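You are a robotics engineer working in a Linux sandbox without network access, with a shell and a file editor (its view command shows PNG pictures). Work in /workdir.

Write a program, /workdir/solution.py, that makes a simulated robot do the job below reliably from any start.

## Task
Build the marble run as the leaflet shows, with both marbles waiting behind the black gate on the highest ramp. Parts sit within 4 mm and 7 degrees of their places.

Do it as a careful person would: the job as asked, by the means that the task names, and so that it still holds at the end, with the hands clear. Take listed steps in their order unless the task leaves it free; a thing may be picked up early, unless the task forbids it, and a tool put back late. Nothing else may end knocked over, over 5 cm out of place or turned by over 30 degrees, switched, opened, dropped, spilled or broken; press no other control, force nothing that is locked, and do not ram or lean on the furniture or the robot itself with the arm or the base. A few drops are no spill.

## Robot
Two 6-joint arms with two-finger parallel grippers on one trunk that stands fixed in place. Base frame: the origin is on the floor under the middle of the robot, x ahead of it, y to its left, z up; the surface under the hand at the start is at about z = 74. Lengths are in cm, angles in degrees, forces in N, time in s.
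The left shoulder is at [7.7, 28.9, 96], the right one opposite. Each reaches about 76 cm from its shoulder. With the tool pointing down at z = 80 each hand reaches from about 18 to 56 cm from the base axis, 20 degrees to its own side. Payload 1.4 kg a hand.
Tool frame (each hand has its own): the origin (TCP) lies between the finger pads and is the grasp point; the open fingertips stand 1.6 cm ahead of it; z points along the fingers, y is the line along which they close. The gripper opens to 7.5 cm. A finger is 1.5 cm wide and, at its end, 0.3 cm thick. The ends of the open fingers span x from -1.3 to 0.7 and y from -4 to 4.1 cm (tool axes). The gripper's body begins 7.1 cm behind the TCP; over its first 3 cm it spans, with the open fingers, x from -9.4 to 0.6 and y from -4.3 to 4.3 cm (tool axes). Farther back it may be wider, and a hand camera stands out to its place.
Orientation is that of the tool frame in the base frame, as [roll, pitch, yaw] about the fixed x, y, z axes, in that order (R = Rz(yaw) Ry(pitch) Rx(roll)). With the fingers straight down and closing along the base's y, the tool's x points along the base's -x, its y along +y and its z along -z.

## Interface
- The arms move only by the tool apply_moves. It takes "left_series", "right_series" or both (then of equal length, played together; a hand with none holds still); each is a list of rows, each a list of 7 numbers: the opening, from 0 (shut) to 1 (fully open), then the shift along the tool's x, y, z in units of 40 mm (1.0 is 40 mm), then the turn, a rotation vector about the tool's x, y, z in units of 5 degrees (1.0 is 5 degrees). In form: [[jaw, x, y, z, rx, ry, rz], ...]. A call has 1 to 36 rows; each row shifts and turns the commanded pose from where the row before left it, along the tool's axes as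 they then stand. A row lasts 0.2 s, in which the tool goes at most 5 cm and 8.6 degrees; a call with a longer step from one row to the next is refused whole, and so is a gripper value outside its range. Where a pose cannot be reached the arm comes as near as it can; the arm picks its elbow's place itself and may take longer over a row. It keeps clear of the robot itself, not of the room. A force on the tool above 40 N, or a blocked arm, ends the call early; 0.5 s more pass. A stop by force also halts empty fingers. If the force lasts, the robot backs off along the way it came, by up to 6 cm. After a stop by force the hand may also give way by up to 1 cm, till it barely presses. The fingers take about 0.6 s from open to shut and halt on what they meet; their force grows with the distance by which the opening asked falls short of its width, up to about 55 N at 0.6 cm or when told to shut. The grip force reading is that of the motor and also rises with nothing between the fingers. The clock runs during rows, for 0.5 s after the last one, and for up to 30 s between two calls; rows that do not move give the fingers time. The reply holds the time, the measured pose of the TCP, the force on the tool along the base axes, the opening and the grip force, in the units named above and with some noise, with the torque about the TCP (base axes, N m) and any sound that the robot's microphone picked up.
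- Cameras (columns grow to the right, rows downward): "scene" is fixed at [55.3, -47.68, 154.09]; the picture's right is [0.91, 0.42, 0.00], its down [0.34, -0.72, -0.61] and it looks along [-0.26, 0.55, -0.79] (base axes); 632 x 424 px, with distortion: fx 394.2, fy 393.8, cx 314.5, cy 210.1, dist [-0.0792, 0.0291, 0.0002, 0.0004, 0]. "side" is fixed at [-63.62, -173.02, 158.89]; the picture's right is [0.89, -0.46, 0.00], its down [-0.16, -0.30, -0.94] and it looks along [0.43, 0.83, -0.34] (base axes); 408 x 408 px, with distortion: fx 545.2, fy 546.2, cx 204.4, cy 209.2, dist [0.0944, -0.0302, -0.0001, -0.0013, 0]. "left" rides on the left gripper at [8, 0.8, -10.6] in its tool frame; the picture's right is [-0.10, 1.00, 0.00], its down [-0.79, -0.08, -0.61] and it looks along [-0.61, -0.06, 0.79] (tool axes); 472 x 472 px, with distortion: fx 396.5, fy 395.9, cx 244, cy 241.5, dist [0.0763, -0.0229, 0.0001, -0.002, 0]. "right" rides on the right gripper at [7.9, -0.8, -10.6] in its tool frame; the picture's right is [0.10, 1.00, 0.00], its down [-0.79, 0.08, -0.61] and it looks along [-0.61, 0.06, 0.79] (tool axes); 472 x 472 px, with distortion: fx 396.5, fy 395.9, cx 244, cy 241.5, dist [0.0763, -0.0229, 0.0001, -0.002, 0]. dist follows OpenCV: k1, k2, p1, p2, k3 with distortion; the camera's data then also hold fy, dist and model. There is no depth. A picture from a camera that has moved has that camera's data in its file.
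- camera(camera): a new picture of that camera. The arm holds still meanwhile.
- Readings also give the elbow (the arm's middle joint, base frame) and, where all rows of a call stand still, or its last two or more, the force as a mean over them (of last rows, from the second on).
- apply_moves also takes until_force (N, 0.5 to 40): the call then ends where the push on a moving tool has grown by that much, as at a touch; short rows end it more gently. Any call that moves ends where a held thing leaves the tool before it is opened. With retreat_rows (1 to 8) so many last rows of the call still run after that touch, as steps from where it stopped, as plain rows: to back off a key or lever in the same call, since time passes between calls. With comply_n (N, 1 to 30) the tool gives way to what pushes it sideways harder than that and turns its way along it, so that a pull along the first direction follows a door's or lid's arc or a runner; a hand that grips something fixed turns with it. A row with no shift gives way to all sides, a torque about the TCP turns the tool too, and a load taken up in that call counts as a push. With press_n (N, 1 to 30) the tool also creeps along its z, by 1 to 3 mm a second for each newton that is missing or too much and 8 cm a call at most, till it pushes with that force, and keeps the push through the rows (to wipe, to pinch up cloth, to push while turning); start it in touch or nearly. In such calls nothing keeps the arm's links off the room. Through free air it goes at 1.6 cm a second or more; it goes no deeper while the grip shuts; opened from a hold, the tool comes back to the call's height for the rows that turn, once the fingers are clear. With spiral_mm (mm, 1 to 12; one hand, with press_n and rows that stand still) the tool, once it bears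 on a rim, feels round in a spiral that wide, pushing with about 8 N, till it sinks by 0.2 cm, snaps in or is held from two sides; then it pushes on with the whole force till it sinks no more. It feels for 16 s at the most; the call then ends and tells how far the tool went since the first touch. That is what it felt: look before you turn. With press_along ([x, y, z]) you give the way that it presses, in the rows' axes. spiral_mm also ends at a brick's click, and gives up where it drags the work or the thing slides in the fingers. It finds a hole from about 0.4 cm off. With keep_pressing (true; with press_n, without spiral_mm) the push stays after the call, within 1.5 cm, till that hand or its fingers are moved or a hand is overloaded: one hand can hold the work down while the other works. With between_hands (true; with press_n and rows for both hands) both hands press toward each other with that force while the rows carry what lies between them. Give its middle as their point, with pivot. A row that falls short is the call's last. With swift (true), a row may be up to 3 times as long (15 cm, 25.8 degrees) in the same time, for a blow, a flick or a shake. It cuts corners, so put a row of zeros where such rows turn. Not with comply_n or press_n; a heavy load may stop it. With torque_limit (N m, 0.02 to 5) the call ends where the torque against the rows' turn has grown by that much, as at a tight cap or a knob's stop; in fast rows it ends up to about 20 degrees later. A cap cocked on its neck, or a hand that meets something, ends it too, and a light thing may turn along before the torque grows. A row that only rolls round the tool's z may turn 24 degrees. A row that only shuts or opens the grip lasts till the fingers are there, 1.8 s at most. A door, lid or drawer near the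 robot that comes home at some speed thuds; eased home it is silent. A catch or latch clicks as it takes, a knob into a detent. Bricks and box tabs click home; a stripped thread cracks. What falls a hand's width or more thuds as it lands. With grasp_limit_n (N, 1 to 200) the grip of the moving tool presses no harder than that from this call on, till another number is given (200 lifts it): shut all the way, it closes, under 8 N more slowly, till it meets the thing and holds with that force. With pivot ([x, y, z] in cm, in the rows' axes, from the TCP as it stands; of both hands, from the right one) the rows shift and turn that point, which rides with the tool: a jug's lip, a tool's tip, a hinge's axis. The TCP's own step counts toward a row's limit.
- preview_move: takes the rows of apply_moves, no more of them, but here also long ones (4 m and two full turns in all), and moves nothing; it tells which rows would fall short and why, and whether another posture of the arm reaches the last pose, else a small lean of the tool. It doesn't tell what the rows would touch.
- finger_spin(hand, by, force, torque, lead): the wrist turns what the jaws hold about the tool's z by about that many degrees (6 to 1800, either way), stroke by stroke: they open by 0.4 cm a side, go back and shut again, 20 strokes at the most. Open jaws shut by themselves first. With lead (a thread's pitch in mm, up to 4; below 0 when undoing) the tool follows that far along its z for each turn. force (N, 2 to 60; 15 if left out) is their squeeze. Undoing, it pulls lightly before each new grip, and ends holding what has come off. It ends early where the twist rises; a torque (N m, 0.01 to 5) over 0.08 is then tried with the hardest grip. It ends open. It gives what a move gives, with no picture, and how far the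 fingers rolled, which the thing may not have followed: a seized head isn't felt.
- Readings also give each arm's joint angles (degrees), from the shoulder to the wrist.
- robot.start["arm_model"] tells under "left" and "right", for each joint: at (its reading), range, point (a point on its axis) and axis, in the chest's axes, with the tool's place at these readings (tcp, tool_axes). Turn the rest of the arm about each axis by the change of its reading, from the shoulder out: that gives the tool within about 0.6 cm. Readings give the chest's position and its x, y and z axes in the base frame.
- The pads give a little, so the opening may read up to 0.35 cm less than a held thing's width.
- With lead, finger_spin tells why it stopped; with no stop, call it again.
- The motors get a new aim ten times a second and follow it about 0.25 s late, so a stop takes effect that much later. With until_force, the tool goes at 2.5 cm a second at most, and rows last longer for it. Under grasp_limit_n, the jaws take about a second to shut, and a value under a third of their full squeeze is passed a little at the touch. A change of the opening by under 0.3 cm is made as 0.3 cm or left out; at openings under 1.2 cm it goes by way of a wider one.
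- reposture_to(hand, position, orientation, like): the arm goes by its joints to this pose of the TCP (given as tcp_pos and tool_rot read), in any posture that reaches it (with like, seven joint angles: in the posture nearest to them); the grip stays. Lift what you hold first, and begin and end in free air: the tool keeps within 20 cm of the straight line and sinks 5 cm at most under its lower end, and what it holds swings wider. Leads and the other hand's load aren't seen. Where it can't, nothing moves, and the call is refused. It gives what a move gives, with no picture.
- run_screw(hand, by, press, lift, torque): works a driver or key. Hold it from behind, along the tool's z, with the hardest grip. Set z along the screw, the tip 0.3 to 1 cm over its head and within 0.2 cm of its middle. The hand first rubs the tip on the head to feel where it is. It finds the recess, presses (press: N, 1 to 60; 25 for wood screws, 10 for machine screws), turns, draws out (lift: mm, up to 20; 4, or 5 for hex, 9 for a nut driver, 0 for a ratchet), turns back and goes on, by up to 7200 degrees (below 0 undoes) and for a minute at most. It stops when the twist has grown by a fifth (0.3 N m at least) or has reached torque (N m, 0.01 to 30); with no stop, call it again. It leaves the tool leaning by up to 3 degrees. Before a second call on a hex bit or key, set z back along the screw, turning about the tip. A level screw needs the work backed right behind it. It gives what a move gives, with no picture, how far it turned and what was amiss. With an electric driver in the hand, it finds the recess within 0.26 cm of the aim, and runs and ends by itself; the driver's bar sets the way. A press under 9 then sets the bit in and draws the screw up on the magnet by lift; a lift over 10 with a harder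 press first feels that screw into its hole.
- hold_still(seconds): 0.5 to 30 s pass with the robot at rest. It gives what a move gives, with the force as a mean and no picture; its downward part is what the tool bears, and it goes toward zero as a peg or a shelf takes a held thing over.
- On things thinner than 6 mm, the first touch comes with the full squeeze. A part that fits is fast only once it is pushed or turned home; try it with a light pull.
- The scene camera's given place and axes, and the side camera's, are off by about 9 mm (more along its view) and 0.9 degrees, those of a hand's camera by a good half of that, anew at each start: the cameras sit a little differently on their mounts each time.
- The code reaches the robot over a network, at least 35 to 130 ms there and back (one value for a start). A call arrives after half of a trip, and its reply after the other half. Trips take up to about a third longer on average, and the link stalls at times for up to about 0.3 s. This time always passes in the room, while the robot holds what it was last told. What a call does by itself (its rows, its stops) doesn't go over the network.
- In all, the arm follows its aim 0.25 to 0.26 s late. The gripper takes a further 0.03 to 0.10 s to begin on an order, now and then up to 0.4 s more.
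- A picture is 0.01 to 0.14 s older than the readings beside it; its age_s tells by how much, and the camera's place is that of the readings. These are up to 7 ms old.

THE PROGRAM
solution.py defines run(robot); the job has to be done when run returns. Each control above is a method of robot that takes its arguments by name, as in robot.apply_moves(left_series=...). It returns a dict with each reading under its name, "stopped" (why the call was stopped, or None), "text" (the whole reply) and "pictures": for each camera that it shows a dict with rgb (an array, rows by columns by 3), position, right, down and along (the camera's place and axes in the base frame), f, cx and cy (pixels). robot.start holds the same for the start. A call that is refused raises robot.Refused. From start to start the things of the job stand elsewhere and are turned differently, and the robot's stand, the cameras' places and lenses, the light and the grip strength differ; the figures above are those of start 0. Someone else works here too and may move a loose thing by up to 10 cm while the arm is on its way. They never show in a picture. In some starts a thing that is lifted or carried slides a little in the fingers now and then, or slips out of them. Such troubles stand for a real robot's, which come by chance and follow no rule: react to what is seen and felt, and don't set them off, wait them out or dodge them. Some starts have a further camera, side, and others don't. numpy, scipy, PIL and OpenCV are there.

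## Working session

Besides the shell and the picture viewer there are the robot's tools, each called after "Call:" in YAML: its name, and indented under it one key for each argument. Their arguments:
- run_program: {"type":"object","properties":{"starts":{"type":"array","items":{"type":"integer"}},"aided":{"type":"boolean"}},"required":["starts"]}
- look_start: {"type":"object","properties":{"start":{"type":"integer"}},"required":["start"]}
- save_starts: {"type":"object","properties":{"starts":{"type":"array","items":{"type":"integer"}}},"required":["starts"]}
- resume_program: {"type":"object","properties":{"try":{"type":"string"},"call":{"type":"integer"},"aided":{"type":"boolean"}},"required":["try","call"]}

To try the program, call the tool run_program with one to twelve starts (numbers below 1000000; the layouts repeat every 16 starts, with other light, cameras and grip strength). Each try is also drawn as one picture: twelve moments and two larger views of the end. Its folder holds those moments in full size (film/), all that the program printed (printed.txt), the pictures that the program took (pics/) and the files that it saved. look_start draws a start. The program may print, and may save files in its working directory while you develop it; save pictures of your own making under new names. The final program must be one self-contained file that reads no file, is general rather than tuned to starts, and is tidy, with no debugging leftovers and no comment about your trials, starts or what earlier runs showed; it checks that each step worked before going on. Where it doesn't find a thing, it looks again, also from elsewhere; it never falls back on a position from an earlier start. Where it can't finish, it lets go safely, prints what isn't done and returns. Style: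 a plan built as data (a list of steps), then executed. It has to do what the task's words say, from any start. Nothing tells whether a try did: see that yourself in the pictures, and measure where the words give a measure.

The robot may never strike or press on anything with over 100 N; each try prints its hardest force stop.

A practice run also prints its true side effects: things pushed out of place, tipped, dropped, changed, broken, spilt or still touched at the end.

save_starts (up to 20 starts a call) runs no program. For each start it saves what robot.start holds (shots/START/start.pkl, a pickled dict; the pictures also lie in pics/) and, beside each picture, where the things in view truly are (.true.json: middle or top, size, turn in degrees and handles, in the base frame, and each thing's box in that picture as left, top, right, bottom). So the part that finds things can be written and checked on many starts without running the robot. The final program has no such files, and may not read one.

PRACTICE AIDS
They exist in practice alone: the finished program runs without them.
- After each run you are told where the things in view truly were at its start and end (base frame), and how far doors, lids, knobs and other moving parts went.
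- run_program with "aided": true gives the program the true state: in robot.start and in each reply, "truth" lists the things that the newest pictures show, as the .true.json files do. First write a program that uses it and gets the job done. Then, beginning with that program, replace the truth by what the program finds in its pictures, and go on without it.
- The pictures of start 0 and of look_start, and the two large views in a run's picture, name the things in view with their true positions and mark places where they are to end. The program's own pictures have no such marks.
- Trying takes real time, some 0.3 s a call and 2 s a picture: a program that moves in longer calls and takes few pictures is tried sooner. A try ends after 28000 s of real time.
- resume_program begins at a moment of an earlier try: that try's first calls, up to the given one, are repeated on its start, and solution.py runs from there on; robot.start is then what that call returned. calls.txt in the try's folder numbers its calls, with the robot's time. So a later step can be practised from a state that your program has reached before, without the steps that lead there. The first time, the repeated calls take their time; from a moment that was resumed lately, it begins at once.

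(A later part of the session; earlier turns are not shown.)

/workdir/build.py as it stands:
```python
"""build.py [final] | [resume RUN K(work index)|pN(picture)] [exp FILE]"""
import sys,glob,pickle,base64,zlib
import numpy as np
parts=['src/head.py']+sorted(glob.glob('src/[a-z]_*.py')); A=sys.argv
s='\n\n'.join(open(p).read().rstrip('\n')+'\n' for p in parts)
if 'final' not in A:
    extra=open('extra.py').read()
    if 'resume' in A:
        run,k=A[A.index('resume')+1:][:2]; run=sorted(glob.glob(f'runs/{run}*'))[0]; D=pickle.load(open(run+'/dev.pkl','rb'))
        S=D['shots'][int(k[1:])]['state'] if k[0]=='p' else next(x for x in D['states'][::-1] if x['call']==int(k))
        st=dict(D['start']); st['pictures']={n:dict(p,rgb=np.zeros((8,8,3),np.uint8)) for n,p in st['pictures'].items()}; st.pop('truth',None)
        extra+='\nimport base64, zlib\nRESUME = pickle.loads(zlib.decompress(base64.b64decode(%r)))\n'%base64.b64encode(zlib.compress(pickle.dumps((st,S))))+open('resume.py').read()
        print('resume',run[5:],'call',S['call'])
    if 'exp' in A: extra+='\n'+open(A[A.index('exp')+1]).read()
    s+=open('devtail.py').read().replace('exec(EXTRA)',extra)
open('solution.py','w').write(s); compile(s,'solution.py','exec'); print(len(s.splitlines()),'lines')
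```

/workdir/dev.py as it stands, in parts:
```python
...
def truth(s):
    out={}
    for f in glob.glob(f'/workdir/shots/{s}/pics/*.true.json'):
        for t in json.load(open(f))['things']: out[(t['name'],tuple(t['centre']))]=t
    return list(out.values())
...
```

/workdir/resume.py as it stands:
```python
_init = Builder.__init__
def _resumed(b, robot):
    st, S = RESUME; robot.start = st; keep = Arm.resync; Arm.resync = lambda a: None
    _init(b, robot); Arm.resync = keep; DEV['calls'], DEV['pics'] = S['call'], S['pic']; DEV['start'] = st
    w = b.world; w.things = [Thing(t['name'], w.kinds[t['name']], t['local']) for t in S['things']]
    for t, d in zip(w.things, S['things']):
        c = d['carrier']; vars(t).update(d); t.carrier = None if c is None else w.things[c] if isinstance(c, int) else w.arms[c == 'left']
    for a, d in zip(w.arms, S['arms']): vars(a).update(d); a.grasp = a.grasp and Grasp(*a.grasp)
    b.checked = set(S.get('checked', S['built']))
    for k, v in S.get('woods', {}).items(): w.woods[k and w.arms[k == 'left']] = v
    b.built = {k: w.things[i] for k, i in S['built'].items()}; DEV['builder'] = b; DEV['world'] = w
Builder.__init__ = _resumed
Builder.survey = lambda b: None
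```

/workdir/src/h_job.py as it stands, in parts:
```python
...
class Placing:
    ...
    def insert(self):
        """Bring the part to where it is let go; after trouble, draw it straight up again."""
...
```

```bash
cd /workdir && cat src/h_job.py
```

```text
# ---------------------------------------------------------------- the leaflet as data

# seat: the part's pose on what it rests on; depth: how far it goes into or over that;
# foot: the point of the part that enters first; play: how well that has to be aimed;
# wobble: how far it may then sit off (cm across, cm up, degrees of tilt and of turn);
# let_go: where it is released, from its seat, if it is to roll there by itself.
Step = collections.namedtuple('Step', 'label part on seat depth foot play wobble let_go', defaults=[None])


def post_and_ramp(colour):
    post, half = colour + ' post', POSTS[colour] / 2
    return [Step(post, post, 'base', SOCKETS[colour] @ flat(0, 0, half - SOCKET_DEPTH),
                 SOCKET_DEPTH + 0.1, (0, 0, -half), 0.045, (0.04, 0.02, 0.3, 1)),
            Step('ramp on the ' + post, 'ramp', post, flat(0, 0, half - COLLAR_DEPTH),
                 COLLAR_DEPTH, (0, 0, 0), 0.045, (0.12, 0.1, 1.2, 1.5))]


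def marble_step(label, x):
    seat, start = (apply(TROUGH, (along, 0, FLOOR + MARBLE + 0.01)) for along in (x, -2.0))
    return Step(label, 'marble', TOP_RAMP, pose(seat), 0, (0, 0, 0), 0.12, (0.2, 0.1, 0.1, 0.1),
                start - seat + 1.4 * EZ)


FLOOR, TOP_RAMP = 0.31, 'ramp on the red post'
PLAN = [Step('cup', 'cup', 'base', flat(*RING, 0), 0.42, (0, 0, 0), 0.04, (0.08, 0.04, 0.4, 0.1)),
        *post_and_ramp('blue'), *post_and_ramp('green'), *post_and_ramp('yellow'), *post_and_ramp('red'),
        Step('gate', 'gate', TOP_RAMP, pose(apply(TROUGH, (SLOT, 0, FLOOR))),
             1.27, (0, 0, 0), 0.04, (0.1, 0.06, 3, 1.5)),
        marble_step('first marble', SLOT - 0.2 - MARBLE),
        marble_step('second marble', SLOT - 0.2 - 3 * MARBLE)]
STEPS = {step.label: step for step in PLAN}


# ---------------------------------------------------------------- doing the job

MOUNT_SPREAD = (0.3, 0.3, 0.5, 0.3, 0.3, 0.3)
PATIENCE = 8                # how often a step may go wrong
HOVER = 0.7                 # how far above its mouth a part is lined up


class Builder:
    def __init__(self, robot):
        self.world = World(robot)
        self.planner = Planner(self.world)
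        eye = Picture(robot.start['pictures']['scene']).eye[:3, 3]
        self.parks = {arm: self.planner.park(arm, eye) for arm in self.world.arms}
        self.built, self.checked, self.unfound = {}, set(), set()

    # -- getting about

    def travel(self, arm, goal, skip=()):
        legs = self.planner.way(arm, goal, skip)
        if legs is None:
            raise Trouble(f'no free way for the {arm.name} arm')
        for path, pace in legs:
            arm.follow(path, pace)

    def reach(self, arm, tool):
        q, room = arm.joints_for(tool)
        if room < 1:
            raise Trouble(f'the {arm.name} arm cannot reach that far')
        self.travel(arm, q)

    def park(self, arm):
        if np.abs(arm.q - self.parks[arm]).max() > 3:
            self.travel(arm, self.parks[arm])

    # -- getting to know the table

    def calibrate(self, arm):
        """Learn the errors of an arm and of its camera's mount from pictures of the base."""
        world = self.world
        base, = world.named('base')
        given, doubt = base.pose, 3.0 if base.doubt > 0.5 else 0.01
        sights, views, visited = [], [], []
        for opening in (7.5, 5.0, 3.0, 6.5, 4.0, 7.5, 5.5, 7.0):
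            qs = self.planner.viewpoints(arm, base.pose[:3, 3], (24, 29, 34), 3.0 if sights else 5.0)
            if sights:
                novelty = np.linalg.norm((qs[:, None] - visited) * (1, 1, 1, 1, 1, 0.5), axis=2).min(axis=1)
                q = qs[np.argsort(-novelty)[len(qs) // 8]]
            else:
                q = qs[np.argsort(np.abs(qs[:, 4:] - (90, 0)).sum(axis=1))[len(views)]]
            arm.opening = opening
            self.travel(arm, q)
            picture = world.look(arm)
            visited.append(arm.q)
            views.append((picture, finger_edges(arm.width), []))
            fit = world.find_base(picture, 1.0 if sights else 2.0)
            if fit:
                world.learn_colours(picture, fit.poses[base])
                sights.append((arm.q, inverse(picture.eye) @ fit.poses[base], fit.cover))
                base.pose = arm.calibrate(sights, given, doubt)
                arm.calibrated = len(sights) > 1
            if len(sights) == 5:
                break
        if len(sights) < 3:
            raise Trouble(f'the {arm.name} hand cannot make out the base')
        mount = arm.mount
        fit = Fit(views, lambda x: [inverse(mount @ nudge(x))] * len(views), MOUNT_SPREAD, 4000)
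        arm.mount = mount @ nudge(fit.x)
        base.pose, base.doubt = arm.calibrate(sights, given, doubt), 0.3
        self.last_fit = fit

    def overlook(self, point, distance=34, nth=0):
        """A picture of a point from above, by the hand on its side if that can."""
        for arm in self.world.arms[::1 if point[1] < 0 else -1]:
            qs = self.planner.viewpoints(arm, point, (distance, distance + 6), 3.0)
            if len(qs):
                plain = np.abs(qs[:, 4:] - (90, 0)).sum(axis=1) + np.arange(len(qs))
                q = qs[plain.argmin()] if not nth else qs[self.planner.random.integers(len(qs))]
                self.park(self.world.other(arm))
                arm.opening = 7.5
                self.travel(arm, q)
                return self.world.look(arm)
        return None

    def survey(self):
        """Find the base, the boards and the parts, and calibrate both arms."""
        world = self.world
        for arm in world.arms:
            arm.follow(np.array([arm.q, arm.q - np.eye(6)[1] * 12]), 3.0)
        for arm in world.arms:
            self.park(arm)
        scene = world.look()
        plain = [*FIXTURES, *(name for name in PARTS if name not in HOMES)]
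        world.discover(scene, plain)
        self.calibrate(world.arms[0])
        self.built['base'], = world.things = world.named('base')
        world.realign(scene)
        world.learn_colours(scene, self.built['base'].pose)
        world.discover(scene, plain)
        for arm, name, part in zip(world.arms, ('post board', 'ramp board'), ('gate', 'ramp')):
            if not arm.calibrated:
                self.calibrate(arm)
            board, = world.named(name)
            picture = self.overlook(board.centre + 3 * EZ)
            world.things.remove(board)
            world.discover(picture, [name])
            world.review(picture, [thing for thing in world.things if thing.name in PARTS])
            world.discover(picture, [part])
            self.park(arm)
        self.search()

    def lost(self):
        return [name for name in PARTS if self.world.missing(name) and name not in self.unfound]

    def search(self):
        """Look for missing parts where they last were, with the scene camera, then all over the table."""
        world = self.world
        for name in self.lost():
            if name in world.last_seen:
                self.examine(self.overlook(world.last_seen.pop(name), 32))
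        if self.lost():
            for arm in world.arms:
                self.park(arm)
            scene = world.look()
            for fallen in (False, True):
                for name in self.lost():
                    for hint in world.hints(scene, name, fallen):
                        if world.missing(name):
                            self.examine(self.overlook(hint, 26), fallen)
        for nth, spot in itertools.product(range(2), TOUR):
            if self.lost():
                self.examine(self.overlook(np.array([*spot, BOARD]), 34, nth))
        self.unfound.update(self.lost())

    def examine(self, picture, fallen=True):
        if picture:
            self.world.review(picture, [thing for thing in self.world.things if thing.name in PARTS])
            self.world.discover(picture, self.lost())
            if fallen:
                self.world.discover(picture, self.lost(), True)

    # -- close looks

    def seated(self, thing, step, times=1.0):
        """Set a part's pose to its seat, and give the freedom that it has there."""
        across, up, tilt, yaw = times * np.array(step.wobble)
        thing.pose = self.built[step.on].pose @ step.seat
        return Freedom([thing], pose(thing.centre), (across, across, up, tilt, tilt, yaw))

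    def sight_build(self, picture, focus='base'):
        """Bring the pose of the base and all on it up to date, as this hand sees it from here."""
        world, base, thing = self.world, self.built['base'], self.built[focus]
        group = [base, *world.carried(base)]
        centre = pose((picture.arm.pose[:3, 3] + base.centre) / 2)
        freedoms = [] if thing is base else [self.seated(thing, STEPS[focus])]
        for reach in (0.2, 1.0):
            whole = Freedom(group, centre, reach * np.array([1, 1, 1, 1.5, 1.5, 2]))
            fit = world.refit(picture, whole, *freedoms)
            if fit.count < 30:
                return None
            if fit.match > 0.42:
                base.pose, thing.pose = fit.poses[base], fit.poses[thing]
                return fit
        base.doubt = 3.0
        raise Trouble('the base is not where it was')

    def sight_held(self, picture, thing, settled=False):
        """Bring a held part's pose up to date; it may have slid or turned between the pads.

        A settled pose is given up only for one that fits clearly better.
        """
        arm, refit, before = thing.carrier, self.world.refit, thing.local
        least = EXPECTED * GOOD_MATCH[thing.name]

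        def tried(reach, swing=0):
            thing.local = swung(arm.centred(before), (0, 0, 0, 0, swing, 0), PAD)
            freedom = Freedom([thing], arm.pose @ pose(PAD), (reach, 0.04, reach, 0.4, 12 * reach, 0.5))
            if picture.arm is not arm:
                freedom = Freedom([thing], pose(thing.centre, picture.eye[:3, :3]),
                                  (0.3 + reach, 0.3 + reach, 0.3, 1.5, 1.5, 1.5))
            found, thing.local = refit(picture, freedom), before
            return found

        kept = refit(picture, Freedom([thing], thing.pose, [1e-3] * 6), tries=0)
        fit, wider = tried(0.2), tried(0.8)
        if wider.match > max(fit.match + 0.04, least):
            fit = wider
        if fit.match < kept.match + (0.06 if settled else -0.05):
            fit = kept
        if picture.arm is arm and fit.count > 20 and fit.match < least:
            fit = max((tried(0.8, swing) for swing in range(-90, 91, 15)), key=lambda fit: fit.score)
            if fit.match < GOOD_MATCH[thing.name]:
                thing.doubt += 1
                raise Trouble(f'the {thing.name} is not seen in the hand')
        thing.pose, thing.doubt = fit.poses[thing], 0.3
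        return fit

    def sight_loose(self, picture, thing):
        """Bring a part that is to be taken up to date."""
        world, ground = self.world, self.world.under(thing)
        if ground is self.built['base']:
            self.sight_build(picture)
        elif ground:
            world.register(picture, ground)
            if world.at_home(picture, thing):
                return
        if not any(world.confirm(picture, thing, reach) for reach in (max(0.4, thing.doubt), 1.6)):
            world.forget(thing)
            world.discover(picture, [thing.name])
            raise Trouble(f'the {thing.name} is not where it was')

    def verdict(self, picture, step):
        """How a picture shows a built part: 'right', 'askew' with its pose, 'gone' or 'hidden'."""
        thing = self.built[step.label]
        if not self.sight_build(picture, step.on):
            return 'hidden', None
        fit, wider = (self.world.refit(picture, self.seated(thing, step, times)) for times in (1, 8))
        if wider.match > max(fit.match + 0.08, GOOD_MATCH[thing.name]):
            fit = wider
        if fit.count < 20 or fit.share < 0.2:
            return 'hidden', None
        if fit.match < EXPECTED * GOOD_MATCH[thing.name]:
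            return 'gone' if fit.share > 0.45 else 'hidden', None
        place, ray = fit.poses[thing], unit(thing.centre - picture.eye[:3, 3])
        off = apply(place, thing.kind.middle) - thing.centre
        off -= 0.65 * (off @ ray) * ray             # distance is what a camera judges worst
        near = np.linalg.norm(off) < max(0.35, 3.5 * step.wobble[0]) and gap(thing.pose, place)[1] < 6.5
        return 'right' if near else 'askew', place

    # -- handling

    def approach(self, hold, thing, sight):
        """Bring the open hand round a part, looking twice on the way, and shut it."""
        world, arm, grasp, away = self.world, hold.arm, hold.grasp, hold.away
        thing.pose = thing.pose @ hold.turn
        arm.opening, effort = grasp.opening, self.planner.key(arm, thing.pose @ grasp.tool)
        self.planner.failed[effort] += 1
        self.reach(arm, away(thing.pose @ grasp.tool, LOOK_BACK))
        tips = hand_dots(0)[0]
        near = next((back for back in (3, 4, 5)
                     if thing.kind.distance(apply(away(grasp.tool, back), tips)).min() > 0.8), 6)
        for back in (near, 0):
            picture, expected = world.look(arm), thing.centre
            sight(picture, thing)
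            if back:
                world.review(picture, [other for other in world.things if other is not thing and
                                       other.name in PARTS and np.linalg.norm(other.centre - expected) < 14])
            path = arm.line(thing.pose @ grasp.tool)
            if (np.linalg.norm(thing.centre - expected) > 2
                    or world.clearance(arm, path, grasp.opening, [thing]).min() < 0.0):
                raise Trouble(f'the way to the {thing.name} is not as planned')
            if back:
                arm.opening = self.planner.opening(arm, grasp, thing, path)
            goal = away(thing.pose @ grasp.tool, back)
            arm.slide(goal, 0.9 if back else 0.6)
            for _ in range(4):
                if arm.trim(goal, PAD, (0.2, 0.2, 0.3) if back else (0.12, 0.12, 0.3), 2.5):
                    break
        opening = arm.opening
        if np.linalg.norm(arm.miss(goal, PAD, False)[0][:3]) < 0.7:
            arm.grip(0, thing.kind.force)
        if abs(arm.width - grasp.width) > 0.35 or arm.width < 0.15:
            arm.grip(opening)
            arm.slide(away(arm.pose, LOOK_BACK))
            raise Trouble(f'the {thing.name} was not gripped as meant')
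        self.planner.failed[effort] -= 1
        thing.pass_to(arm)
        arm.grasp = grasp
        thing.local = arm.centred(thing.local)

    def let_go(self, arm, thing, away):
        path = arm.line(away(arm.pose, LOOK_BACK))
        arm.grip(self.planner.opening(arm, arm.grasp, thing, path))
        if thing.carrier is arm:
            thing.pass_to(None)
        arm.slide(arm.tool(path[-1]), 0.7)

    def take(self, hold, thing):
        arm = hold.arm
        self.park(self.world.other(arm))
        self.approach(hold, thing, self.sight_loose)
        arm.slide(raised(arm.pose, LIFT), 0.6)
        self.sight_held(self.world.look(arm), thing)

    def hand_over(self, hold, thing, offer):
        giver = thing.carrier
        self.park(hold.arm)
        self.travel(giver, offer)
        self.sight_held(self.world.look(giver), thing)
        self.approach(hold, thing, self.sight_held)
        self.let_go(giver, thing, backed)
        self.park(giver)
        self.sight_held(self.world.look(hold.arm), thing)

    def seat(self, step):
        """Where a step's part is let go, in the room."""
        place = self.built[step.on].pose @ step.seat
        return place if step.let_go is None else place @ pose(step.let_go)

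    def put(self, hold, thing, step):
        arm, world = hold.arm, self.world
        thing.pose = thing.pose @ inverse(hold.turn)
        arm.grasp = arm.grasp._replace(tool=hold.turn @ arm.grasp.tool)
        placing = Placing(self, thing, step)
        self.planner.failed[self.planner.key(arm, placing.goal(0))] += 1
        self.park(world.other(arm))
        self.reach(arm, placing.goal(step.depth + 3))
        placing.sight(False)
        placing.insert()
        self.let_go(arm, thing, hold.away)
        thing.pass_to(self.built['base'])
        self.built[step.label] = thing
        if self.verdict(world.look(arm), step)[0] == 'right':
            self.checked.add(step.label)

    def check(self, step):
        """Look from several sides whether a built part sits right; other parts in sight count too."""
        thing, verdicts, place = self.built[step.label], collections.Counter(), None
        for nth in range(4):
            picture = self.overlook(thing.centre, 28, nth)
            verdict, seen = self.verdict(picture, step) if picture else ('hidden', None)
            verdicts[verdict] += 1
            place = place if seen is None else seen
            if verdict == 'right' or verdicts['askew'] > 1:
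                break
        if not verdicts['right'] and verdicts['askew'] + verdicts['gone'] > 1:
            del self.built[step.label]
            thing.pass_to(None)
            if place is None:
                self.world.forget(thing)
            else:
                thing.pose = place
            raise Trouble(f'the {thing.name} does not sit as the leaflet shows')
        self.checked.add(step.label)
        self.checked.update(other.label for other in PLAN if picture and other.label not in self.checked
                            and other.label in self.built and self.verdict(picture, other)[0] == 'right')

    def lay_down(self, thing):
        """Free a hand by laying its part on a free place."""
        arm, (place, away) = thing.carrier, self.planner.resting_site(thing)
        tool = raised(place, 2.0 * (thing.doubt > 1)) @ inverse(thing.local)
        self.park(self.world.other(arm))
        self.reach(arm, raised(tool, LIFT))
        arm.slide(tool, 0.6)
        self.let_go(arm, thing, away)
        self.world.forget(thing)

    # -- the course of the job

    def held(self):
        return [thing for thing in self.world.things if thing.carrier in self.world.arms]

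    def work(self, step):
        """One action toward a step of the plan."""
        world = self.world
        if step.label in self.built:
            return self.check(step)
        for thing in self.held():
            if thing.name != step.part or thing.doubt > 2:
                self.lay_down(thing)
        if not self.held():
            self.unfound.discard(step.part)
            self.search()
        things = [thing for thing in world.named(step.part) if thing not in self.built.values()]
        seat = self.seat(step)
        site = Site(seat, step.depth + 3, apply(seat, step.foot) + (step.depth + 0.3) * EZ)
        routes = ((thing, self.planner.route(thing, site))
                  for thing in self.held() or sorted(things, key=lambda thing: -abs(thing.centre[1])))
        thing, actions = next(((thing, actions) for thing, actions in routes if actions), (None, None))
        if not actions:
            for thing in self.held() or things:
                (self.lay_down if thing.carrier else world.forget)(thing)
            raise Trouble(f'no way to bring a {step.part} to its place')
        verb, hold, offer = actions[0]
        if verb == 'take':
            self.take(hold, thing)
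        elif verb == 'pass':
            self.hand_over(hold, thing, offer)
        else:
            self.put(hold, thing, step)

    def recover(self):
        """After trouble: note what has left the hands, and find the base again if it has moved."""
        world, base = self.world, self.built['base']
        for thing in self.held():
            arm = thing.carrier
            arm.grip(0, thing.kind.force)
            if arm.width < max(arm.grasp.width - 0.8, 0.15):
                world.forget(thing)
        for nth in range(3):
            if base.doubt > 1:
                picture = self.overlook(base.centre, 34, nth)
                fit = picture and world.find_base(picture, 2.0)
                if fit:
                    base.pose, base.doubt = fit.poses[base], 0.3

    def build(self):
        """Work through the plan; a step that goes wrong is looked at afresh."""
        troubles, troubled = collections.Counter(), False
        while to_do := [step for step in PLAN if step.label not in self.checked]:
            try:
                if troubled:
                    troubled = False
                    self.recover()
                self.work(to_do[0])
            except Trouble as trouble:
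                print(f'{to_do[0].label}: {trouble}')
                troubles[to_do[0].label] += 1
                troubled = True
                if troubles[to_do[0].label] > PATIENCE:
                    raise

    def finish(self):
        """Leave the hands empty and clear, and tell what is not done."""
        chores = [(self.lay_down, thing) for thing in self.held()]
        for chore, item in chores + [(self.park, arm) for arm in self.world.arms]:
            try:
                chore(item)
            except Trouble as trouble:
                print(trouble)
        undone = [step.label for step in PLAN if step.label not in self.checked]
        print('Not done: ' + ', '.join(undone) if undone else 'The marble run is built.')


class Placing:
    """A held part on its way into its seat, steered by the hand's camera."""

    def __init__(self, builder, thing, step):
        self.builder, self.thing, self.step, self.arm = builder, thing, step, thing.carrier
        self.bias = np.zeros(3)         # where the part seems to be, from where it is
        self.offsets = itertools.cycle((-0.14, 0.14, -0.28, 0.28, 0))

    def goal(self, height):
        """The tool's pose that has the part so high over its seat."""
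        return pose(self.bias + height * EZ) @ self.builder.seat(self.step) @ inverse(self.thing.local)

    @property
    def foot(self):
        return apply(self.thing.local, self.step.foot)

    @property
    def height(self):
        return (apply(self.arm.pose, self.foot) - apply(self.goal(0), self.foot))[2]

    def sight(self, settled=True):
        picture = self.builder.world.look(self.arm)
        self.builder.sight_held(picture, self.thing, settled)
        return self.builder.sight_build(picture, self.step.on)

    def line_up(self, height, sinking):
        near = self.step.play * np.array([1, 1, 3])
        for _ in range(10):
            self.sight()
            if (sinking and self.height < height
                    or self.arm.trim(self.goal(height), self.foot, near, 1.5, sinking)):
                break

    def press(self, height):
        self.arm.slide(self.goal(height), 0.35, free=False)
        self.arm.relax()
        self.sight()

    def enter(self):
        """Line the part up just over the mouth and press it home."""
        arm, mouth = self.arm, self.step.depth
        q, _ = arm.joints_for(self.goal(mouth))
        q[1] += HOVER / arm.chain.slopes(q, apply(self.goal(mouth), self.foot))[2, 1]
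        arm.slide(arm.tool(q), 0.6)
        self.line_up(mouth, True)
        arm.sink(self.foot, max(self.height - mouth + 0.35, 0.1))
        self.press(mouth - 1.0)
        for beyond in (0.4, 0.9):
            if 0.2 < self.height < mouth - 0.2:
                self.press(-beyond)
        return self.height < min(0.35, mouth / 2)

    def seek(self):
        """Try for the mouth. The camera judges distance worst, so each new try is nearer or farther.

        Seen from above, the height at which a rim stops the part tells which of the two.
        """
        arm, mouth = self.arm, self.step.depth
        for nth in range(1, 7):
            if self.enter():
                return
            ray = apply(arm.pose, self.foot) - (arm.pose @ arm.mount)[:3, 3]
            if nth < 3 and ray[2] < -0.5 * np.linalg.norm(ray) and self.height > mouth - 0.6:
                self.bias += ray / ray[2] * np.clip(self.height - mouth, -0.3, 0.3)
            else:
                self.bias = unit(ray * (1, 1, 0)) * next(self.offsets)
            arm.slide(self.goal(mouth + 1.6), 0.6)
            self.sight()
        raise Trouble(f'the {self.thing.name} does not go in')

    def insert(self):
        """Bring the part to where it is let go; after trouble, draw it straight up again."""
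        try:
            if self.step.depth:
                self.seek()
            else:
                self.arm.slide(self.goal(0), 0.6)
                self.line_up(0, False)
        except Trouble:
            self.arm.slide(raised(self.arm.pose, max(self.step.depth + 3 - self.height, 1)), 0.6)
            raise


def run(robot):
    builder = Builder(robot)
    try:
        builder.survey()
        builder.build()
        builder.checked -= {step.label for step in PLAN if 'post' not in step.part}     # a last look
        builder.build()
    except Trouble as trouble:
        print(f'Giving up: {trouble}')
    builder.finish()
```

```bash
cd /workdir && cat src/f_world.py
```

```text
# ---------------------------------------------------------------- what stands where

FIXTURES = {'base': (26, 64, -18, 18), 'post board': (24, 58, -46, -12),    # where to look for them
            'ramp board': (24, 58, 10, 46), 'leaflet': (48, 86, -25, 25)}
PARTS = {**{colour + ' post': 1 for colour in POSTS}, 'cup': 1, 'marble': 2, 'gate': 1, 'ramp': 4}
TABLE_AREA = (12, 76, -56, 56)
ROOM = block((-20, 84), (-56, 50), (0, 150))        # beyond this there may be walls
TOUR = [(x, y) for y in (-28, 28, 0, -44, 44) for x in (30, 46, 62)]
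STAND = [block((-10, 15.5), (-44, 44), (80.5, 87.5)), block((-7, 1), (-4, 4), (81, 170))]
GUARDED = [(STAND[0], 1.9),         # how far the robot itself keeps its hands off its platform and shoulders
           *((Solid(np.r_[circle(7, 87, 8, (6, y)), circle(7, 98, 8, (6, y))]), 1.3) for y in (-30, 30))]
GOOD_MATCH = collections.defaultdict(lambda: 0.45, {'ramp': 0.56, 'leaflet': 0.25, 'base': 0.4,
                                                    'post board': 0.3, 'ramp board': 0.3})

EXPECTED = 0.75             # the share of a good match that will do for a thing where it should be

Freedom = collections.namedtuple('Freedom', 'things frame spread')


class Thing:
    """A part or fixture; local is its pose on its carrier (an arm or the base) or in the room."""

    def __init__(self, name, kind, place):
        self.name, self.kind, self.local, self.carrier = name, kind, place, None
        self.doubt = 1.2            # how far off its pose may be, in cm

    @property
    def pose(self):
        return self.carrier.pose @ self.local if self.carrier else self.local

    @pose.setter
    def pose(self, place):
        self.local = inverse(self.carrier.pose) @ place if self.carrier else place

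    @property
    def centre(self):
        return apply(self.pose, self.kind.middle)

    def pass_to(self, carrier):
        place, self.carrier = self.pose, carrier
        self.pose = place

    def sliding(self, reach, height=0.25, tilt=0.6):
        """The freedom to lie some cm elsewhere on the same surface."""
        yaw = min(np.degrees(reach / self.kind.radius) * 0.7, 12)
        height = min(height, 0.07 * self.kind.radius) if self.name == 'marble' else height
        return Freedom([self], pose(self.centre), (reach, reach, height, tilt, tilt, yaw))


class World:
    """The robot's picture of the table, and the ways to bring it up to date."""

    def __init__(self, robot):
        self.robot, self.kinds = robot, make_kinds()
        self.arms = [Arm(robot, name) for name in ('right', 'left')]
        self.things, self.mirages, self.last_seen = [], [], {}
        self.woods = collections.defaultdict(lambda: [(1.26, 1.0, 0.64)])     # as each camera shows it

    def named(self, name):
        return [thing for thing in self.things if thing.name == name]

    def carried(self, carrier):
        return [thing for thing in self.things if thing.carrier is carrier]

    def other(self, arm):
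        return self.arms[arm is self.arms[0]]

    def missing(self, name):
        return PARTS.get(name, 1) - len(self.named(name))

    # -- room to move

    def distances(self, points, radii, skip):
        """For each set of balls, the least distance to the table and the things on it."""
        out = (points[..., 2] - TABLE - radii).min(axis=1)
        low, high = points.min(axis=1), points.max(axis=1)
        for thing in self.things:
            if thing not in skip:
                place = thing.pose
                corners = apply(place, thing.kind.box.corners)
                apart = np.maximum(low - corners.max(axis=0), corners.min(axis=0) - high).max(axis=1)
                near = apart < np.minimum(out, 6) + radii.max()
                if near.any():
                    gaps = thing.kind.distance(apply(inverse(place), points[near]), radii)
                    out[near] = np.minimum(out[near], gaps.min(axis=1) - max(thing.doubt - 0.5, 0))
        return np.minimum(out, 6)

    def clearance(self, arm, qs, opening, skip=(), load=(), partner=None):
        """The least distance from the arm, in each posture, to anything else.

        load are dots on what it carries; partner is the other arm's posture, if that counts.
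        """
        balls, (dots, radii) = arm.balls(qs), hand_dots(opening)
        as_read = apply(arm.chain.tool(qs), dots)
        gaps = [solid.distance(as_read).min(axis=1) - guard for solid, guard in GUARDED]
        dots = apply(arm.tool(qs), np.r_[dots, np.reshape(load, (-1, 3))])
        radii = np.r_[radii, np.zeros(len(load))]
        skip = [*skip, *self.carried(arm)]
        gaps += [self.distances(dots, radii, skip), self.distances(balls, BALL_RADII, skip)]
        points = np.concatenate([dots[:, ::3], balls], axis=1)
        radii = np.r_[radii[::3], BALL_RADII]
        gaps += [(solid.distance(points) - radii).min(axis=1) for solid in STAND]
        gaps += [(-ROOM.distance(points) - radii).min(axis=1)]
        if partner is not None:
            other = self.other(arm)
            local = apply(inverse(other.tool(partner)), points)
            gaps += [(solid.distance(local) - radii).min(axis=1)
                     for solid in hand_shape(other.width, False).solids]
            gaps += [(np.linalg.norm(points - ball, axis=2) - radii - radius).min(axis=1)
                     for ball, radius in zip(other.balls(partner), BALL_RADII)]
        return np.min(gaps, axis=0)

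    def screened(self, eyes, point, skip):
        """For each camera place, how much of a point's surroundings other things hide from it."""
        spots = point + circle(1.5, 0, 4)
        hidden = np.zeros((len(spots), len(eyes)), bool)
        for thing in self.things:
            if thing not in skip and np.linalg.norm(thing.centre - point) < thing.kind.radius + 15:
                back = inverse(thing.pose)
                hidden |= [thing.kind.hider.hides(spot, apply(back, eyes)) for spot in apply(back, spots)]
        return hidden.mean(axis=0)

    # -- pictures

    def look(self, arm=None):
        """A new picture from an arm's hand, or else from the scene camera."""
        name = arm.name if arm else 'scene'
        picture = Picture(self.robot.camera(camera=name)['pictures'][name], np.median(self.woods[arm], axis=0))
        picture.arm = arm
        if arm:
            picture.eye = arm.pose @ arm.mount
            picture.blank(hand_shape(arm.width, True).solids, arm.pose)
        picture.hiders = [(hand_shape(a.width, a is arm), a.pose) for a in self.arms]
        picture.hiders += [(a.shape(), np.eye(4)) for a in self.arms if a is not arm]
        if not arm:
            self.realign(picture)
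        return picture

    def learn_colours(self, picture, base):
        """Note the colour in which a camera shows the base, which has the given pose."""
        spots = apply(base, list(itertools.product(range(-9, 10), range(-9, 10), [0])))
        rgb = picture.sample(picture.project(spots)[None], picture.raw)[0][picture.shows(spots)]
        colours = rgb[(rgb.sum(axis=1) > 150) & (rgb.max(axis=1) < 250)]
        colours = colours / colours[:, 1:2]
        colours = colours[np.abs(colours - WOOD).max(axis=1) < 0.22]
        if len(colours) > 50:
            self.woods[picture.arm] += [np.median(colours, axis=0)] * 2
            picture.balance(np.median(self.woods[picture.arm], axis=0))

    def realign(self, picture):
        """Correct the scene camera's pose by the things whose poses are well known."""
        known = [thing for thing in self.things if thing.doubt < 0.5 and thing.name != 'ramp']
        if known:
            fit = self.refit(picture, Freedom(known, picture.eye, (0.9, 0.9, 1.3, 0.9, 0.9, 0.9)), tries=4000)
            picture.eye = known[0].pose @ inverse(fit.poses[known[0]]) @ picture.eye

    def hiders(self, picture, thing):
        """What may stand between the camera and a thing, with its pose to the camera."""
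        eye, to_camera = picture.eye[:3, 3], inverse(picture.eye)
        ray = thing.centre - eye
        found = list(picture.hiders)
        for other in self.things:
            share = np.clip((other.centre - eye) @ ray / (ray @ ray), 0, 1)
            aside = np.linalg.norm(eye + share * ray - other.centre)
            if other is not thing and aside < other.kind.radius + thing.kind.radius:
                found.append((other.kind.hider, other.pose))
        return [(shape, to_camera @ place) for shape, place in found]

    def refit(self, picture, *freedoms, tries=600):
        """Fit things to a picture within some freedoms; the result's poses are not yet taken over."""
        starts = {thing: thing.pose for freedom in freedoms for thing in freedom.things}
        to_camera = inverse(picture.eye)

        def poses(x):
            now = dict(starts)
            for (things, frame, _), six in zip(freedoms, x.reshape(-1, 6)):
                move = frame @ nudge(six) @ inverse(frame)
                now.update({thing: move @ now[thing] for thing in things})
            return now

        fit = Fit([(picture, thing.kind.shape, self.hiders(picture, thing)) for thing in starts],
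                  lambda x: [to_camera @ place for place in poses(x).values()],
                  np.concatenate([freedom.spread for freedom in freedoms]), tries)
        fit.poses = poses(fit.x)
        return fit

    @staticmethod
    def enough(picture, name):
        """The match above which a thing counts as seen; the scene camera's edges are softer."""
        return GOOD_MATCH[name] * (1.0 if picture.arm else 0.6)

    def confirm(self, picture, thing, reach):
        """Bring a loose thing's pose up to date. None if the picture shows too little of it."""
        before = thing.pose
        thing.pose = thing.kind.levelled(before)
        fit = self.refit(picture, thing.sliding(reach, *(() if picture.arm else (0.02, 0.02))))
        good = fit.match > self.enough(picture, thing.name)
        if fit.share < (0.25 if good else 0.5) or fit.count < 12:
            good = None
        thing.pose = fit.poses[thing] if good else before
        if good and picture.arm:
            thing.doubt = 0.3
        return good

    def register(self, picture, board):
        """Bring a board up to date, and shift what stands on it along."""
        group = [thing for thing in self.things if thing is board or self.under(thing) is board]
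        fit = self.refit(picture, Freedom(group, pose(board.centre), (0.5, 0.5, 0.4, 0.8, 0.8, 1)))
        if fit.match > 0.45 and fit.count > 100:
            for thing in group:
                thing.pose = fit.poses[thing]
        return fit

    def at_home(self, picture, thing):
        """Whether a part is seen in the holder that it is near; its pose is then taken from there."""
        board, homes = HOMES.get(thing.name, ('', []))
        before = thing.pose
        for board, home, same in itertools.product(self.named(board), homes, thing.kind.same):
            thing.pose = board.pose @ home @ same
            distance, angle = gap(thing.pose, before)
            if distance < 1.2 and angle < 15:
                fit = self.refit(picture, Freedom([thing], pose(thing.centre), (0.1, 0.1, 0.06, 1.5, 1.5, 1.5)))
                if fit.match > EXPECTED * GOOD_MATCH[thing.name] + 0.1 * (thing.name == 'ramp'):
                    thing.pose, thing.doubt = fit.poses[thing], 0.3
                    return True
        thing.pose = before
        return False

    def review(self, picture, things):
        """Check the loose ones of these things against a picture; forget parts that are gone."""
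        for thing in things:
            if not thing.carrier and thing.name != 'base' and picture.shows(thing.centre):
                found = self.confirm(picture, thing, max(thing.doubt, 0.4))
                if found is False and thing.name in PARTS and not self.confirm(picture, thing, 1.5):
                    self.forget(thing)

    def forget(self, thing):
        self.things.remove(thing)
        if thing.doubt > 0.5:
            self.mirages.append(thing)
        else:
            self.last_seen[thing.name] = np.r_[thing.centre[:2], BOARD]

    # -- finding things

    def ground(self, point):
        """The fixture under a point, if any, and the height of the surface there."""
        for thing in self.things:
            if thing.name in FIXTURES and thing.name != 'leaflet':
                local = apply(inverse(thing.pose), point) * (1, 1, 0) - 0.1 * EZ
                if thing.kind.solids[0].distance(local) < 0:
                    return thing, DECK if thing.name == 'base' else BOARD
        return None, TABLE

    def under(self, thing):
        """The fixture on which a loose part lies."""
        return self.ground(thing.centre)[0] if thing.name in PARTS and not thing.carrier else None

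    def guesses(self, picture, name, rest):
        """The likeliest poses in a picture for a thing that lies in a certain way."""
        kind, eye = self.kinds[name], picture.eye[:3, 3]
        distance = (eye[2] - BOARD) / max(-picture.eye[2, 2], 0.5)
        shrink = max(1, round(picture.focal[0] / distance * kind.step / 1.1) / 2)
        if shrink not in picture.sweeps:
            picture.sweeps[shrink] = Sweep(picture, shrink)
        yaws, level = kind.yaws(rest), TABLE if name in FIXTURES else BOARD
        if name in FIXTURES and name != 'base':
            yaws = yaws[np.abs(wrap(yaws + 90)) < 40]
        found = picture.sweeps[shrink].best(kind.shape, raised(rest, level), yaws,
                                            FIXTURES.get(name, TABLE_AREA), kind.step, 14)
        for _, place in found:
            ray = apply(place, kind.middle) - eye
            for height in (DECK, BOARD, TABLE)[2 * (name in FIXTURES):]:
                moved = pose(ray * (height - level) / ray[2]) @ place
                if self.ground(apply(moved, kind.middle))[1] >= height:
                    break
            yield moved

    def find_base(self, picture, rough):
        """The base's fit to a hand camera's picture whose own pose is only roughly known."""
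        base, = self.named('base')
        place, spread = base.pose, rough * np.array([0.7, 0.7, 0.5, 1.2, 1.2, 1.2])
        best = self.refit(picture, Freedom([base], pose(place[:3, 3]), spread), tries=3000)
        if best.match < 0.6:
            for base.pose in itertools.islice(self.guesses(picture, 'base', base.kind.rests[0]), 6):
                fit = self.refit(picture, Freedom([base], pose(base.pose[:3, 3]), spread), tries=1500)
                best = max(best, fit, key=lambda fit: fit.score)
            base.pose = place
        return best if best.match > GOOD_MATCH['base'] and best.count > 120 else None

    def crowded(self, thing):
        """Whether a newly seen thing would take up the room of a known one."""
        for other in self.things:
            if (thing.name in PARTS) == (other.name in PARTS) or other.name == 'leaflet':
                for a, b in ((thing, other), (other, thing)):
                    dots = apply(inverse(a.pose) @ b.pose, np.r_[b.kind.dots, [b.kind.middle]])
                    body = a.kind.hull if a.name == b.name else a.kind
                    if body.distance(dots).min() < -0.7 * max(a.doubt, b.doubt):
                        return True
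        return any(thing.name == other.name and np.linalg.norm(thing.centre - other.centre) < 1.5
                   for other in self.mirages)

    def adopt(self, picture, name, places, expected=False):
        """Take the best-fitting of these poses for missing things of a kind."""
        found = []
        for place in places:
            thing = Thing(name, self.kinds[name], place)
            if picture.shows(thing.centre) and not self.crowded(thing):
                freedom = thing.sliding(max(0.6, thing.kind.step), *(() if picture.arm else (0.02, 0.02)))
                fit = self.refit(picture, freedom, tries=300)
                least = self.enough(picture, name) * (EXPECTED if expected and name != 'ramp' else 1)
                if fit.match > least and fit.share > 0.45 and fit.count > 20:
                    thing.pose, thing.doubt = fit.poses[thing], 0.5 if picture.arm else 1.2
                    found.append(((fit.match - 0.12) * fit.share, thing))
        for _, thing in sorted(found, key=lambda item: -item[0]):
            if self.missing(name) and not self.crowded(thing):
                self.things.append(thing)

    def hints(self, picture, name, fallen):
        """The few places in a picture that look most like a missing part."""
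        rests, found = self.kinds[name].rests, []
        for rest in rests[1:] if fallen else rests[:1]:
            for place in self.guesses(picture, name, rest):
                thing = Thing(name, self.kinds[name], place)
                if not self.crowded(thing):
                    fit = self.refit(picture, thing.sliding(0.6, 0.02, 0.02), tries=300)
                    found.append(((fit.match - 0.12) * fit.share, thing.centre))
        places = []
        for score, place in sorted(found, key=lambda item: -item[0]):
            if score > 0.1 and all(np.linalg.norm(place - other) > 8 for other in places):
                places.append(place)
        return places[:2]

    def discover(self, picture, names, fallen=False):
        """Search a picture for missing things: at home on their boards, upright, or any way up."""
        for name in names:
            board, homes = HOMES.get(name, ('', []))
            for board in self.named(board) if self.missing(name) else ():
                self.adopt(picture, name, [board.pose @ home for home in homes], True)
            rests = self.kinds[name].rests
            if self.missing(name):
                places = [place for rest in (rests if fallen else rests[:1])
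                          for place in self.guesses(picture, name, rest)]
                self.adopt(picture, name, places)
```

```bash
cd /workdir && python3 build.py && python3 - <<'E'
import sys; sys.path.insert(0,'/workdir')
from dev import *
for n in (3,12,14):
    print('start',n)
    for t in truth(n):
        print('  ',t['name'],t['centre'],t.get('yaw'),t.get('tilt'))
    print([m for m in range(n+16,100,16) if os.path.exists(f'/workdir/shots/{m}')])
E
cat dev.py
```

```text
2496 lines
start 3
   marble run base [55.9, 5.6, 75.5] 66.0 0
   catch cup [46.4, -21.9, 76.3] -89.0 0
   red post [59.9, -21.2, 83.2] -89.0 0
   wooden ramp [38.3, 30.0, 78.4] -88.0 0
   yellow post [60.0, -28.7, 81.4] -89.0 0
   wooden ramp [44.7, 30.3, 78.4] -88.0 0
   green post [53.9, -21.3, 79.6] -89.0 0
   wooden ramp [51.1, 30.5, 78.4] -88.0 0
   blue post [54.0, -28.8, 77.8] -89.0 0
   wooden ramp [57.5, 30.8, 78.4] -88.0 0
   start gate [46.5, -29.9, 76.7] -89.0 0
   glass marble [44.4, -14.0, 75.2] -144.0 0
   glass marble [39.2, -28.0, 76.3] -89.0 0
   ramp board [47.1, 30.4, 75.6] -88.0 0
   post board [49.0, -25.4, 75.1] -89.0 0
[19]
start 12
   marble run base [36.3, -6.2, 75.5] -168.0 0
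   catch cup [32.6, -25.5, 76.3] -96.0 0
   red post [46.1, -26.4, 83.2] -96.0 0
   wooden ramp [24.5, 16.9, 78.4] -68.0 0
   yellow post [45.3, -33.8, 81.4] -96.0 0
   wooden ramp [30.5, 19.3, 78.4] -68.0 0
   green post [40.1, -25.8, 79.6] -96.0 0
   wooden ramp [36.4, 21.7, 78.4] -68.0 0
   blue post [39.4, -33.2, 77.8] -96.0 0
   wooden ramp [41.0, 25.2, 78.1] 111.0 0
   start gate [31.8, -33.5, 76.7] -96.0 0
   glass marble [17.2, -13.4, 75.2] -176.0 0
   glass marble [24.7, -30.7, 76.3] -96.0 0
   ramp board [32.7, 20.2, 75.6] -68.0 0
   post board [34.7, -29.2, 75.1] -96.0 0
   marble run leaflet [68.0, -6.0, 87.3] -73.0 0
[28]
start 14
   marble run base [47.4, 8.7, 75.5] -37.0 0
   catch cup [41.8, -15.8, 76.3] -101.0 0
   red post [55.1, -17.8, 83.2] -101.0 0
   wooden ramp [35.9, 35.4, 78.4] -85.0 0
   yellow post [53.7, -25.2, 81.4] -101.0 0
   wooden ramp [42.3, 36.0, 78.4] -85.0 0
   green post [49.3, -16.7, 79.6] -101.0 0
   wooden ramp [48.6, 36.6, 78.4] -85.0 0
   blue post [47.8, -24.0, 77.8] -101.0 0
   wooden ramp [66.3, 40.2, 75.5] -87.0 156
   start gate [40.3, -23.6, 76.7] -101.0 0
   glass marble [36.7, -10.8, 76.1] -38.0 0
   glass marble [34.6, -22.5, 76.1] 53.0 0
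   ramp board [44.6, 36.2, 75.6] -85.0 0
   post board [43.6, -19.7, 75.1] -101.0 0
[30, 46, 62, 78]
import collections, functools, heapq, itertools, math, pickle, json, glob, time, sys, os
import cv2, numpy as np
from scipy.spatial import ConvexHull
from scipy.spatial.transform import Rotation
from scipy import ndimage, optimize
np.set_printoptions(linewidth=200,suppress=True,precision=2)
def load(*names):
    g=sys._getframe(1).f_globals
    for n in names: exec(compile(open(f'/workdir/src/{n}.py').read(),n,'exec'),g)
def truth(s):
    out={}
    for f in glob.glob(f'/workdir/shots/{s}/pics/*.true.json'):
        for t in json.load(open(f))['things']: out[(t['name'],tuple(t['centre']))]=t
    return list(out.values())
def start(s): return pickle.load(open(f'/workdir/shots/{s}/start.pkl','rb'))
def sheet(ims,cols,out='/workdir/tmp/m.png'):
    h=max(i.shape[0] for i in ims); w=max(i.shape[1] for i in ims); rows=math.ceil(len(ims)/cols)
    W=np.zeros((rows*h,cols*w,3),np.uint8)
    for k,i in enumerate(ims): W[(k//cols)*h:(k//cols)*h+i.shape[0],(k%cols)*w:(k%cols)*w+i.shape[1]]=i
    cv2.imwrite(out,W[...,::-1])
def draw(fit,k=2,crop=None,which=None,pad=25):
    pics=[]
    for p,_,_ in fit.views:
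        if not any(p is q for q in pics): pics.append(p)
    out=[]
    for p in pics:
        im=cv2.resize(np.clip(p.rgb,0,255).astype(np.uint8),None,fx=k,fy=k,interpolation=cv2.INTER_CUBIC)
        allpx=[]
        for i,o in enumerate(fit.outlines):
            if o.picture is not p: continue
            hits=fit.hits[i] if hasattr(fit,'hits') and len(fit.hits[i])==len(o) else np.zeros(len(o))
            for u,h in zip(o.pixels,hits):
                c=(0,255,0) if h>0.4 else (255,0,255)
                x,y=np.rint((u+0.5)*k-0.5).astype(int); im[y:y+1+(k>2),x:x+1+(k>2)]=c
            allpx+=list(o.pixels)
        if crop and allpx:
            a=np.maximum(np.min(allpx,0)-pad,0).astype(int)*k; b=(np.max(allpx,0)+pad).astype(int)*k
            im=im[a[1]:b[1],a[0]:b[0]]
        if p.size[0]==472: im=im[::-1,::-1]
        out.append(np.ascontiguousarray(im))
    return out
def scatter(series,xr,yr,title='',size=(400,300),step=(1,0.5)):
    W,H=size; im=np.full((H,W,3),255,np.uint8); f=lambda x,y:(int((x-xr[0])/(xr[1]-xr[0])*W),int(H-(y-yr[0])/(yr[1]-yr[0])*H))
    for x in np.arange(math.ceil(xr[0]/step[0])*step[0],xr[1],step[0]): cv2.line(im,f(x,yr[0]),f(x,yr[1]),(0,0,0) if abs(x)<1e-6 else (215,215,215))
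    for y in np.arange(math.ceil(yr[0]/step[1])*step[1],yr[1],step[1]): cv2.line(im,f(xr[0],y),f(xr[1],y),(0,0,0) if abs(y)<1e-6 else (215,215,215))
    for (xs,ys),c in zip(series,[(220,0,0),(0,0,220),(255,150,0),(0,180,180),(0,150,0),(150,0,150)]):
        for x,y in zip(xs,ys): cv2.circle(im,f(x,y),2,c,-1)
    cv2.putText(im,title,(4,14),0,0.5,(0,0,0)); cv2.rectangle(im,(0,0),(W-1,H-1),(0,0,0)); return im
```

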